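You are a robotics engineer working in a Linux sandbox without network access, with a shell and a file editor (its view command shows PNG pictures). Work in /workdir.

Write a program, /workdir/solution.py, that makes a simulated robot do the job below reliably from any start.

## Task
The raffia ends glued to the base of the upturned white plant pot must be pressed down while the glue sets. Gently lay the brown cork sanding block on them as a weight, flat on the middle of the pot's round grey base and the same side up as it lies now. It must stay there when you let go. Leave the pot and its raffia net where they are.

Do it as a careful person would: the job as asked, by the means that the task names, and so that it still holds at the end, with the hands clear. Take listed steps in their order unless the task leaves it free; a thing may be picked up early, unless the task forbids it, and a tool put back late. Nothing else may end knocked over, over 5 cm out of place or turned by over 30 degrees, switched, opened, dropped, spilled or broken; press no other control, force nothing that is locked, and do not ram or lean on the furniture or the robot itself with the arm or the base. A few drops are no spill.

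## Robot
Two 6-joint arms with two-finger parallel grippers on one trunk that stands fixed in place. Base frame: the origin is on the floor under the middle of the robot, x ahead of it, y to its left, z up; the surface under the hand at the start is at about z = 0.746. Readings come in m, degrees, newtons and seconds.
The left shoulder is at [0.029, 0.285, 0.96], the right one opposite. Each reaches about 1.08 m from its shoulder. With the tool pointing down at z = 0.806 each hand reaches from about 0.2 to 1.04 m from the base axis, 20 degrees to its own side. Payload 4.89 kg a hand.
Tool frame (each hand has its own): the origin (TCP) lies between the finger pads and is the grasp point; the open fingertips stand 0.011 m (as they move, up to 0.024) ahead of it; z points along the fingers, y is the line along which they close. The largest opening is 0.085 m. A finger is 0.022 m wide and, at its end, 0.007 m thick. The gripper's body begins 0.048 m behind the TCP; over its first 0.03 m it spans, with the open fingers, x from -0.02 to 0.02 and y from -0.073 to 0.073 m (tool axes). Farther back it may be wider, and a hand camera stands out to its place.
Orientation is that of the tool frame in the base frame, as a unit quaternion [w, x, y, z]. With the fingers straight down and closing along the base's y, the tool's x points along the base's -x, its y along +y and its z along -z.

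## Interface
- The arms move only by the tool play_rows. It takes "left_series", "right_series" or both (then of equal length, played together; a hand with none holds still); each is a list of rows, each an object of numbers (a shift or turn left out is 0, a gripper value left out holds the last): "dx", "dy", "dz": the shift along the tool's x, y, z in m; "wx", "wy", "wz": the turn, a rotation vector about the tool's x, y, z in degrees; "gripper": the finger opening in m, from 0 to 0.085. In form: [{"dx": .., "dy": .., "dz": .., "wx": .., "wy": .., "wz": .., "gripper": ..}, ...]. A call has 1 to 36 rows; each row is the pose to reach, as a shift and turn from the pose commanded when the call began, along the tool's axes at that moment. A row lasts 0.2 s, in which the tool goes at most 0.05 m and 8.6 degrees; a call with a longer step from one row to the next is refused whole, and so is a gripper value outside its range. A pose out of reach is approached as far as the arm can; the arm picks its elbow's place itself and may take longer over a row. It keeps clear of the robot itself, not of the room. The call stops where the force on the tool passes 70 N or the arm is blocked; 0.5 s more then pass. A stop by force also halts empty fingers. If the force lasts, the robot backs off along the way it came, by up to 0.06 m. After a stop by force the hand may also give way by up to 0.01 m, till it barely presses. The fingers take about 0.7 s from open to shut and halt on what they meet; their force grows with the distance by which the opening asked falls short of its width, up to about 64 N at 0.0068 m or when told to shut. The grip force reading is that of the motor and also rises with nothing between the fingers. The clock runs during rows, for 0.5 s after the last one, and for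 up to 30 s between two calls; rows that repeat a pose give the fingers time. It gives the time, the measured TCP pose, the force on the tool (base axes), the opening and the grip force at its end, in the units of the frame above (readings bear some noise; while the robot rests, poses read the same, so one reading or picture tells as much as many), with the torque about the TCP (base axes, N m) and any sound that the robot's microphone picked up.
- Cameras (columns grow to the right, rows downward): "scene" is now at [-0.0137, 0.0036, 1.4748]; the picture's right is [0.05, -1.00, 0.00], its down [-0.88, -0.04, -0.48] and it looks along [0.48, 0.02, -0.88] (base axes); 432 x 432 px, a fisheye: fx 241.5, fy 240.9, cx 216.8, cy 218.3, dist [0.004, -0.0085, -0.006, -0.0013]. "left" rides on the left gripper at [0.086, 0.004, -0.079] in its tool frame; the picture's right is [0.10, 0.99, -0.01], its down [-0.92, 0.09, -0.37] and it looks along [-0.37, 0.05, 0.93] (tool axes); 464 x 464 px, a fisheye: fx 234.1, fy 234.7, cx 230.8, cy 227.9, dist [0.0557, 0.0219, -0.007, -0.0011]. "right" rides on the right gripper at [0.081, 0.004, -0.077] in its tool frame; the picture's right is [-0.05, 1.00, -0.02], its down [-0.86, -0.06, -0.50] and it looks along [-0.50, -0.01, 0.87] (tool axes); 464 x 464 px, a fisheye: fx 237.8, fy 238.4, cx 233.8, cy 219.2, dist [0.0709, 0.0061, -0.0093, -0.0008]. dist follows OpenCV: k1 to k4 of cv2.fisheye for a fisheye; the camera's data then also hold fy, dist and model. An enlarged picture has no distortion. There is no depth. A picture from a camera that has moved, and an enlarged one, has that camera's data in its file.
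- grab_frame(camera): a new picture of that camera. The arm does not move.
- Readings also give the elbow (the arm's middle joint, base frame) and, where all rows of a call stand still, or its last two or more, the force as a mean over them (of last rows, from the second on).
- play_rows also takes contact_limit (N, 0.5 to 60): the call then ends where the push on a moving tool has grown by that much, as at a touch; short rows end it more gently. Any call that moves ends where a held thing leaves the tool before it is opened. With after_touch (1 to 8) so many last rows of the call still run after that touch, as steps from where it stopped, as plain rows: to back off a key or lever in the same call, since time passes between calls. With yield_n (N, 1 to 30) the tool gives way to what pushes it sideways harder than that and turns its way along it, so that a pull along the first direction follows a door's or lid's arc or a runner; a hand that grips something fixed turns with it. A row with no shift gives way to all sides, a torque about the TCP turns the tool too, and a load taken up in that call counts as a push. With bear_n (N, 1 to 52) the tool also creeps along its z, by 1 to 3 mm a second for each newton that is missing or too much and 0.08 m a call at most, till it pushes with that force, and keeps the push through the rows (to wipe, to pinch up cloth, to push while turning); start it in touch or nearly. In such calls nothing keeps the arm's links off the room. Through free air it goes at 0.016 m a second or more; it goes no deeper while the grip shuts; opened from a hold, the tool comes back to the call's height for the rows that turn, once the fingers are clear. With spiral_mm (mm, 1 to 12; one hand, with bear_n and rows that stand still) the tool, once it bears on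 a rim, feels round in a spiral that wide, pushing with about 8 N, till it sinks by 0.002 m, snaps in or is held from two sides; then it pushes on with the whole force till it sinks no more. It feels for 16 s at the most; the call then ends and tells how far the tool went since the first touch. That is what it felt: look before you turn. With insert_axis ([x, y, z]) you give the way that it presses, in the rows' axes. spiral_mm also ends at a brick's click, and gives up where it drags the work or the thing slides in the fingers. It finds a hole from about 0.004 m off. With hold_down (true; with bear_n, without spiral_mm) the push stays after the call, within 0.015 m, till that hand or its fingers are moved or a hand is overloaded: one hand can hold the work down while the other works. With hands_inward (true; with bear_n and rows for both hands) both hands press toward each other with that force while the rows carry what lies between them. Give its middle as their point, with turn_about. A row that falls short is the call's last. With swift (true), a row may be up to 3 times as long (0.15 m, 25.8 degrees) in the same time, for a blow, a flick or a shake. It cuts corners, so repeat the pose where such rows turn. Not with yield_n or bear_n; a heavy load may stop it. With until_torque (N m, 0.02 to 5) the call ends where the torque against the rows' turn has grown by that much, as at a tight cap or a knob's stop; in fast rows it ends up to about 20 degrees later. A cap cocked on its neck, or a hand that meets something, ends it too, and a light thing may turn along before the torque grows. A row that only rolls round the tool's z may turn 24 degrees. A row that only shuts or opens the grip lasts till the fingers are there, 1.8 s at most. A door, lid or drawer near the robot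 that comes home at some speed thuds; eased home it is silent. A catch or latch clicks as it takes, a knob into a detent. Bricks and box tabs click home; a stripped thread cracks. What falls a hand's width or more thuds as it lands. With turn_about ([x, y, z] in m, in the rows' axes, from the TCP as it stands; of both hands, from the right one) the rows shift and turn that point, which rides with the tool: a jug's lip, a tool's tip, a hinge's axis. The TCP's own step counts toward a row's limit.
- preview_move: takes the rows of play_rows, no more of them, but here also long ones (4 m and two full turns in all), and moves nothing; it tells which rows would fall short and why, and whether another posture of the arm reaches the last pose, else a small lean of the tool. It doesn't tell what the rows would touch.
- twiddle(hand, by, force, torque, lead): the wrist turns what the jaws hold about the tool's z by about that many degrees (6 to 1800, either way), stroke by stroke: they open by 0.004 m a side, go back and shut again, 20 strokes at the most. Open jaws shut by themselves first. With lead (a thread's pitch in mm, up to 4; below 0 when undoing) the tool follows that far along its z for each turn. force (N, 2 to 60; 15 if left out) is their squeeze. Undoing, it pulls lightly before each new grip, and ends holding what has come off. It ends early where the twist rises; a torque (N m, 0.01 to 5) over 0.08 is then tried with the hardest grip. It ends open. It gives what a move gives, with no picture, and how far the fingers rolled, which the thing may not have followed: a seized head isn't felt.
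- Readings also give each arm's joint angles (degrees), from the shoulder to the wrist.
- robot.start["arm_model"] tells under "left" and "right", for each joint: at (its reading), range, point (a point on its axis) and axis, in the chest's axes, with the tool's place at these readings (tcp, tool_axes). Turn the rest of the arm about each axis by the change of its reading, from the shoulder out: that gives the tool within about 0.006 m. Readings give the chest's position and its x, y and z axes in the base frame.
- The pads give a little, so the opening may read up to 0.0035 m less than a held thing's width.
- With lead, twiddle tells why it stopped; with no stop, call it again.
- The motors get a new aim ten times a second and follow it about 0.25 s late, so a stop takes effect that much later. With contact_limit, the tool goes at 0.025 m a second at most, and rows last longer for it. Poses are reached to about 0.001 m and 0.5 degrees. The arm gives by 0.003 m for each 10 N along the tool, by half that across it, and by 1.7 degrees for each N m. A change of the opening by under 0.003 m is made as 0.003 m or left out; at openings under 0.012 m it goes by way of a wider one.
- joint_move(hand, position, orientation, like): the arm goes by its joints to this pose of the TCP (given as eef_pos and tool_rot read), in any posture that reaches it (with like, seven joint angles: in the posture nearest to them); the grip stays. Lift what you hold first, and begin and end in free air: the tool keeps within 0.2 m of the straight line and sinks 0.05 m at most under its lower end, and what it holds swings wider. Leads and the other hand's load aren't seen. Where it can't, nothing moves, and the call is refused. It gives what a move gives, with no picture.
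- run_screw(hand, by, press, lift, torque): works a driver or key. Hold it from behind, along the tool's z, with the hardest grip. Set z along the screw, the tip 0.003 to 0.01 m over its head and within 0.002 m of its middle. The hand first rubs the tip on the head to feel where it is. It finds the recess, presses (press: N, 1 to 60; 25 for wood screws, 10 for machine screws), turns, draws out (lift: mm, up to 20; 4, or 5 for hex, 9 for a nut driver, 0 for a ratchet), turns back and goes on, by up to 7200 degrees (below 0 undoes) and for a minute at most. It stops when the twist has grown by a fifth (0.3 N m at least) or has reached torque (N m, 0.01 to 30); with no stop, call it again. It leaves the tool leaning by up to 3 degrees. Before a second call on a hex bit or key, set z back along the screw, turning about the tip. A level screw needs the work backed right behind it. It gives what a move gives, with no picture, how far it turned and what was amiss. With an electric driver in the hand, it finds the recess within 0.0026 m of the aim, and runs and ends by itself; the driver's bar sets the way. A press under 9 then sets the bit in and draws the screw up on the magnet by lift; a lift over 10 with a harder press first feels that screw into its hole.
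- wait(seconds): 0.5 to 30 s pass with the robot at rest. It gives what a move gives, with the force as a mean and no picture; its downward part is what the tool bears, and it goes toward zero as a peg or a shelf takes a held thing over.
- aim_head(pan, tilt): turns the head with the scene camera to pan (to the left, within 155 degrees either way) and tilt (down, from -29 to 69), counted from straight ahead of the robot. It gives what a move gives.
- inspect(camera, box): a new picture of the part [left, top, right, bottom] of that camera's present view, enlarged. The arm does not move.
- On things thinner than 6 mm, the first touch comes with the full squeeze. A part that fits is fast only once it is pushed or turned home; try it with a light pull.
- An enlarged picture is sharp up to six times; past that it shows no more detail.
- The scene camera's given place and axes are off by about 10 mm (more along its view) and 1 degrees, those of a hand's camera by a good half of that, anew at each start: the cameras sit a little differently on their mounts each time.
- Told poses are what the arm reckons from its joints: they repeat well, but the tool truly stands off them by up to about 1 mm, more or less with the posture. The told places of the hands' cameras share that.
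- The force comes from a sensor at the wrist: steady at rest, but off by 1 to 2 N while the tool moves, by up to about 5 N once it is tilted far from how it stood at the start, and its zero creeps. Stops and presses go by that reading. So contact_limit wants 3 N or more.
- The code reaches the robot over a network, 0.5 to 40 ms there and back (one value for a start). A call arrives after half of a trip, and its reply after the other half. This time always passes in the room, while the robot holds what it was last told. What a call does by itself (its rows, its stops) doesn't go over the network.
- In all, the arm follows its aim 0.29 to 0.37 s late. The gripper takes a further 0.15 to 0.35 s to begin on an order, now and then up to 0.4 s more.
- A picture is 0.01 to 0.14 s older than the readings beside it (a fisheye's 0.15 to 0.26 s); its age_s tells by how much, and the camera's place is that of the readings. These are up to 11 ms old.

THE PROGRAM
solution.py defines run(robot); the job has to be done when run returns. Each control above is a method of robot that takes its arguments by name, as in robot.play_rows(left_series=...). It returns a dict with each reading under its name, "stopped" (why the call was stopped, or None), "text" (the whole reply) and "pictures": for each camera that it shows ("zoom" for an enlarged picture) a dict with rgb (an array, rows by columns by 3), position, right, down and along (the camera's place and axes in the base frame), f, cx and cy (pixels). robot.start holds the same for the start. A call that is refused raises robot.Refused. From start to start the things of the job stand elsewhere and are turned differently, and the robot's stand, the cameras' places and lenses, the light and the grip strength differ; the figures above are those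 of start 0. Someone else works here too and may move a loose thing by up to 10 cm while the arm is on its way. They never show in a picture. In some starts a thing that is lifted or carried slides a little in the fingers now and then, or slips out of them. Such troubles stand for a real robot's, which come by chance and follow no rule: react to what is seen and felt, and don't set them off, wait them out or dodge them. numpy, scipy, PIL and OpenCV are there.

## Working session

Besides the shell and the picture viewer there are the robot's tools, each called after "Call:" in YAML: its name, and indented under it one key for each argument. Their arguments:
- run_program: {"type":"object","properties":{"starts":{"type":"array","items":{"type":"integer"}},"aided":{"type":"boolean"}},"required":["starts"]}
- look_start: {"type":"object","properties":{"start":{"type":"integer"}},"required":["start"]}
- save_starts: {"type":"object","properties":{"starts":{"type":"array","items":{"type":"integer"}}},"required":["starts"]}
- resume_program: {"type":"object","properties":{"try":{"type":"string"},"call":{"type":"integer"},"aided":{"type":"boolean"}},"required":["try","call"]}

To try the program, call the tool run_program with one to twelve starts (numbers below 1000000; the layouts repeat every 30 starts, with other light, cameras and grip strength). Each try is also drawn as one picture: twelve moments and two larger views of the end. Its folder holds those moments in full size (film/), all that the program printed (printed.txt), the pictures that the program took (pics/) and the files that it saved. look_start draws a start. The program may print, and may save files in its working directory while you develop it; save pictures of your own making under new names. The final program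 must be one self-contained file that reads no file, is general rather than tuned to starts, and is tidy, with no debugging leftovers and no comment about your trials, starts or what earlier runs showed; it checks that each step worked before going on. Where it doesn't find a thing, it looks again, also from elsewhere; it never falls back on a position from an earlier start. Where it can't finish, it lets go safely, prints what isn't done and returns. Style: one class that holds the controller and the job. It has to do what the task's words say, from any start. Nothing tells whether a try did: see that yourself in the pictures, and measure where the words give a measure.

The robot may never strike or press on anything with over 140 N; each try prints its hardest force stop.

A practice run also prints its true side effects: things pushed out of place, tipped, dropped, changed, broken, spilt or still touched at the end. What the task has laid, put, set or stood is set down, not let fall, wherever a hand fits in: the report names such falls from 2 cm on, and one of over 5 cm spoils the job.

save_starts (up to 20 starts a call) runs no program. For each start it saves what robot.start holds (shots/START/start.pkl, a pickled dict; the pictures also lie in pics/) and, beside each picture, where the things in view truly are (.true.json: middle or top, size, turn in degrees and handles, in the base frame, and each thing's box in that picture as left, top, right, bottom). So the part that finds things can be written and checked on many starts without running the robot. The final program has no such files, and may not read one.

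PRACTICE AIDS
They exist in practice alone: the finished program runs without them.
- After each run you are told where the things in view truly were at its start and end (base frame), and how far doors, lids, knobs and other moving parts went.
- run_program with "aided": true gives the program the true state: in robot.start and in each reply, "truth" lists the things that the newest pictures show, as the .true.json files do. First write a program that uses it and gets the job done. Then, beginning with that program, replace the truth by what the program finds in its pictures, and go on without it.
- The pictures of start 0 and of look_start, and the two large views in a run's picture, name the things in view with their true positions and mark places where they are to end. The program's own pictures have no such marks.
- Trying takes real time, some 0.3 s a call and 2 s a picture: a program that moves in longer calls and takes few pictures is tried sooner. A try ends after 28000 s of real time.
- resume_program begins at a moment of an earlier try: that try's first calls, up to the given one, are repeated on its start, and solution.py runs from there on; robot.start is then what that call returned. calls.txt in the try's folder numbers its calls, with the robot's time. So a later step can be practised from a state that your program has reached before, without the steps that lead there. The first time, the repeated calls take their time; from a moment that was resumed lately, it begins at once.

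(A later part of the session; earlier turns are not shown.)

View /workdir/m.png

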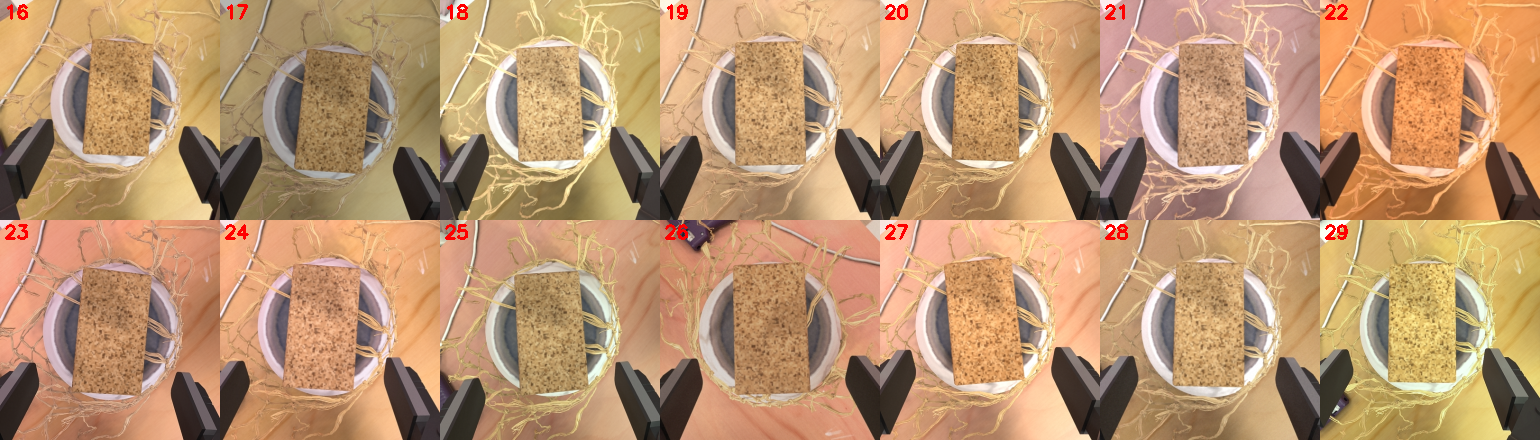

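Call:
run_program:
  starts: [52,82,51,55,56,58,48,53]

```text
start 52: the program ran to its end; ended at 188 s after 134 calls; force stops 0; side effects: none; picture: runs/026_start52/film.png
truly, at the start (base frame, m): sanding block middle [0.755, 0.107, 0.765], turned 93.0 degrees; white plant pot base top [0.93, 0.086, 0.921], turned -93.0 degrees; raffia tail middle [0.869, 0.018, 0.855]; wooden pressing stick middle [0.695, -0.323, 0.755], turned 92.0 degrees; raffia tail middle [0.889, 0.025, 0.865]; raffia tail middle [0.867, 0.077, 0.872]; raffia tail middle [0.853, 0.095, 0.868]; raffia tail middle [0.855, 0.097, 0.865]; raffia tail middle [0.894, -0.015, 0.841]
truly, at the end (base frame, m): sanding block middle [0.93, 0.086, 0.94], turned 137.0 degrees; white plant pot base top [0.93, 0.086, 0.921], turned -93.0 degrees; art brush middle [0.651, -0.561, 0.755], turned 117.0 degrees
Setback: the block lay too near the pot.
Done: the block lies 1 mm off the middle, tilted by 1 degrees.

start 82: the program ran to its end; ended at 185 s after 131 calls; force stops 0; side effects: none; picture: runs/026_start82/film.png
truly, at the start (base frame, m): sanding block middle [0.755, 0.107, 0.765], turned 93.0 degrees; white plant pot base top [0.93, 0.086, 0.921], turned -93.0 degrees; raffia tail middle [0.84, 0.175, 0.841]; raffia tail middle [0.851, 0.133, 0.857]; raffia tail middle [0.868, 0.182, 0.85]; raffia tail middle [0.882, 0.162, 0.87]; raffia tail middle [0.853, 0.095, 0.868]; raffia tail middle [0.855, 0.097, 0.865]; raffia tail middle [0.869, 0.018, 0.855]
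truly, at the end (base frame, m): sanding block middle [0.93, 0.085, 0.94], turned 137.0 degrees; white plant pot base top [0.93, 0.086, 0.921], turned -93.0 degrees; art brush middle [0.651, -0.561, 0.755], turned 117.0 degrees
Setback: the block lay too near the pot.
Done: the block lies 0 mm off the middle, tilted by 1 degrees.

start 51: the program ran to its end; ended at 163 s after 120 calls; force stops 0; side effects: none; picture: runs/026_start51/film.png
truly, at the start (base frame, m): sanding block middle [0.719, 0.069, 0.759], turned 91.0 degrees; white plant pot base top [0.938, 0.096, 0.914], turned -90.0 degrees; raffia tail middle [0.844, 0.181, 0.835]; raffia tail middle [0.871, 0.189, 0.844]; raffia tail middle [0.886, 0.171, 0.863]; raffia tail middle [0.857, 0.14, 0.85]; raffia tail middle [0.878, 0.223, 0.808]; raffia tail middle [0.86, 0.102, 0.861]; raffia tail middle [0.862, 0.104, 0.859]; raffia tail middle [0.902, 0.203, 0.828]; raffia tail middle [0.876, 0.085, 0.866]
truly, at the end (base frame, m): sanding block middle [0.938, 0.096, 0.934], turned -42.0 degrees; white plant pot base top [0.938, 0.096, 0.914], turned -90.0 degrees
Done: the block lies 0 mm off the middle, tilted by 1 degrees.

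start 55: the program ran to its end; ended at 137 s after 110 calls; force stops 0; side effects: none; picture: runs/026_start55/film.png
truly, at the start (base frame, m): sanding block middle [0.706, 0.222, 0.76], turned -62.0 degrees; white plant pot base top [0.926, 0.164, 0.916], turned -84.0 degrees; glue stick middle [0.689, 0.683, 0.752], turned 6.0 degrees; glue stick middle [0.707, 0.691, 0.752], turned 6.0 degrees; glue stick tray middle [0.717, 0.689, 0.752], turned -84.0 degrees; glue stick middle [0.726, 0.688, 0.752], turned 6.0 degrees; raffia tail middle [0.823, 0.237, 0.836]; raffia tail middle [0.849, 0.249, 0.845]; glue stick middle [0.744, 0.694, 0.752], turned 6.0 degrees; glue stick middle [0.804, 0.623, 0.748], turned 23.0 degrees; raffia tail middle [0.852, 0.283, 0.809]; raffia tail middle [0.866, 0.232, 0.865]; raffia tail middle [0.84, 0.199, 0.852]; raffia tail middle [0.878, 0.266, 0.829]
truly, at the end (base frame, m): sanding block middle [0.926, 0.165, 0.935], turned -38.0 degrees; white plant pot base top [0.926, 0.164, 0.916], turned -84.0 degrees
Done: the block lies 1 mm off the middle, tilted by 2 degrees.

start 56: the program ran to its end; ended at 1374 s after 852 calls; force stops 0; side effects: none; picture: runs/026_start56/film.png
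truly, at the start (base frame, m): sanding block middle [0.537, 0.048, 0.775], turned -52.0 degrees; white plant pot base top [0.942, -0.032, 0.931], turned -95.0 degrees
truly, at the end (base frame, m): sanding block middle [0.943, -0.031, 0.951], turned 46.0 degrees; white plant pot base top [0.942, -0.032, 0.931], turned -95.0 degrees; art brush middle [0.649, -0.647, 0.765], turned 75.0 degrees
truly, parts that move: glue stick stub slides from -67 (shut) to 37 (open) mm: -0 at the start, -0 to -0 on the way, -0 at the end
Setback: stopped in row 4 (right hand): the held thing left the tool; the commanded pose is now the measured one.
Setback: stopped in row 4 (right hand): the held thing left the tool; the commanded pose is now the measured one.
Setback: stopped in row 10 (right hand): the held thing left the tool; the commanded pose is now the measured one.
Setback: stopped in row 19 (right hand): the held thing left the tool; the commanded pose is now the measured one.
Setback: the block had fallen over.
Setback: the block had fallen over.
Setback: stopped in row 11 (right hand): the held thing left the tool; the commanded pose is now the measured one.
Setback: stopped in row 5 (right hand): the held thing left the tool; the commanded pose is now the measured one.
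Done: the block lies 1 mm off the middle, tilted by 2 degrees.

start 58: the program ran to its end; ended at 160 s after 115 calls; force stops 0; side effects: none; picture: runs/026_start58/film.png
truly, at the start (base frame, m): sanding block middle [0.653, -0.006, 0.772], turned -2.0 degrees; white plant pot base top [0.854, 0.119, 0.928], turned -91.0 degrees; wooden pressing stick middle [0.654, -0.252, 0.763], turned 120.0 degrees; spare raffia strand middle [0.723, -0.434, 0.758]; art brush middle [0.648, -0.481, 0.762], turned 102.0 degrees; spare raffia strand middle [0.743, -0.454, 0.758]; raffia tail middle [0.821, 0.018, 0.848]; spare raffia strand middle [0.762, -0.475, 0.758]; raffia tail middle [0.796, 0.05, 0.862]; raffia tail middle [0.816, 0.057, 0.872]; paint dish middle [0.89, -0.39, 0.772], turned -49.0 degrees; raffia tail middle [0.903, -0.02, 0.84]; raffia tail middle [0.887, 0.01, 0.854]; raffia tail middle [0.761, 0.205, 0.848]; short raffia strand middle [0.906, -0.144, 0.759]; raffia tail middle [0.884, 0.018, 0.852]
truly, at the end (base frame, m): sanding block middle [0.854, 0.119, 0.947], turned -42.0 degrees; white plant pot base top [0.854, 0.119, 0.928], turned -91.0 degrees; art brush middle [0.648, -0.481, 0.762], turned 102.0 degrees; glue stick middle [0.683, 0.663, 0.764], turned -1.0 degrees
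Done: the block lies 0 mm off the middle, tilted by 1 degrees.

start 48: the program ran to its end; ended at 176 s after 133 calls; force stops 0; side effects: none; picture: runs/026_start48/film.png
truly, at the start (base frame, m): sanding block middle [0.655, -0.079, 0.763], turned -147.0 degrees; white plant pot base top [0.948, 0.135, 0.919], turned -89.0 degrees; raffia tail middle [0.853, 0.219, 0.839]; raffia tail middle [0.867, 0.178, 0.854]; raffia tail middle [0.896, 0.209, 0.867]; raffia tail middle [0.881, 0.227, 0.848]; raffia tail middle [0.871, 0.14, 0.865]; raffia tail middle [0.872, 0.142, 0.863]; raffia tail middle [0.886, 0.123, 0.87]; raffia tail middle [0.887, 0.261, 0.812]; raffia tail middle [0.911, 0.242, 0.832]; raffia tail middle [0.927, 0.115, 0.878]; raffia tail middle [0.891, 0.064, 0.853]; raffia tail middle [0.911, 0.072, 0.863]; raffia tail middle [0.954, 0.257, 0.827]; raffia tail middle [0.964, 0.285, 0.837]
truly, at the end (base frame, m): sanding block middle [0.949, 0.132, 0.938], turned -40.0 degrees; white plant pot base top [0.948, 0.135, 0.919], turned -89.0 degrees
Setback: stopped in row 4 (left hand): the held thing left the tool; the commanded pose is now the measured one.
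Done: the block lies 3 mm off the middle, tilted by 1 degrees.

start 53: the program ran to its end; ended at 147 s after 120 calls; force stops 0; side effects: none; picture: runs/026_start53/film.png
truly, at the start (base frame, m): sanding block middle [0.557, 0.059, 0.765], turned -40.0 degrees; white plant pot base top [0.882, -0.044, 0.921], turned -96.0 degrees; raffia tail middle [0.797, 0.051, 0.841]; raffia tail middle [0.826, 0.056, 0.85]; raffia tail middle [0.806, 0.009, 0.856]; raffia tail middle [0.839, 0.036, 0.87]; raffia tail middle [0.817, -0.107, 0.855]; raffia tail middle [0.805, -0.03, 0.867]; raffia tail middle [0.808, -0.028, 0.865]
truly, at the end (base frame, m): sanding block middle [0.882, -0.044, 0.94], turned -51.0 degrees; white plant pot base top [0.882, -0.044, 0.921], turned -96.0 degrees; art brush middle [0.563, -0.652, 0.755], turned 142.0 degrees; wooden pressing stick middle [0.628, -0.459, 0.755], turned 57.0 degrees
Done: the block lies 0 mm off the middle, tilted by 1 degrees.
```

```bash
cd /workdir && md5sum solution.py && python - <<'E'
import glob,cv2,numpy as np
ims=[]
for r in sorted(glob.glob('runs/026_*')):
    f=sorted(glob.glob(r+'/pics/*.png'))[-1]; i=cv2.resize(cv2.imread(f),(220,220),interpolation=cv2.INTER_AREA); cv2.putText(i,r[-2:],(4,18),0,.6,(0,0,255),2); ims.append(i)
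cv2.imwrite('m.png',np.vstack([np.hstack(ims[:4]),np.hstack(ims[4:])]))
E
grep -c "left the tool" runs/02[456]_*/printed.txt | grep -v ":0"
```

```text
36eaa83f5b82b3642d03350b99595e55  solution.py
runs/024_start18/printed.txt:2
runs/026_start48/printed.txt:1
runs/026_start56/printed.txt:6
```

View /workdir/m.png

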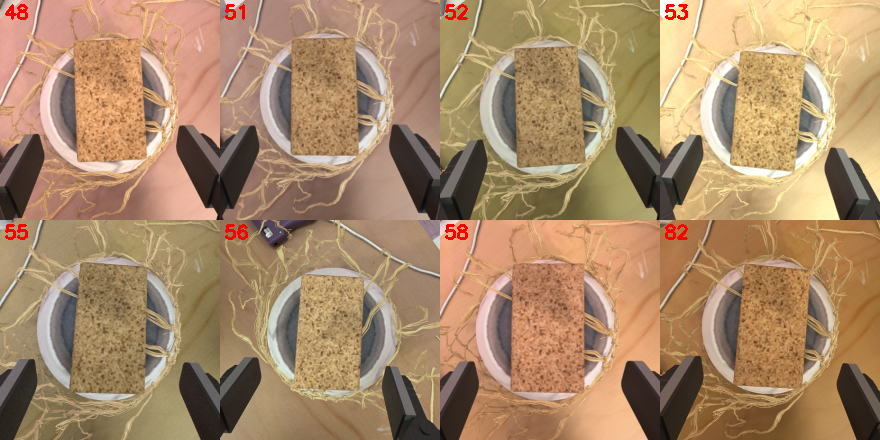

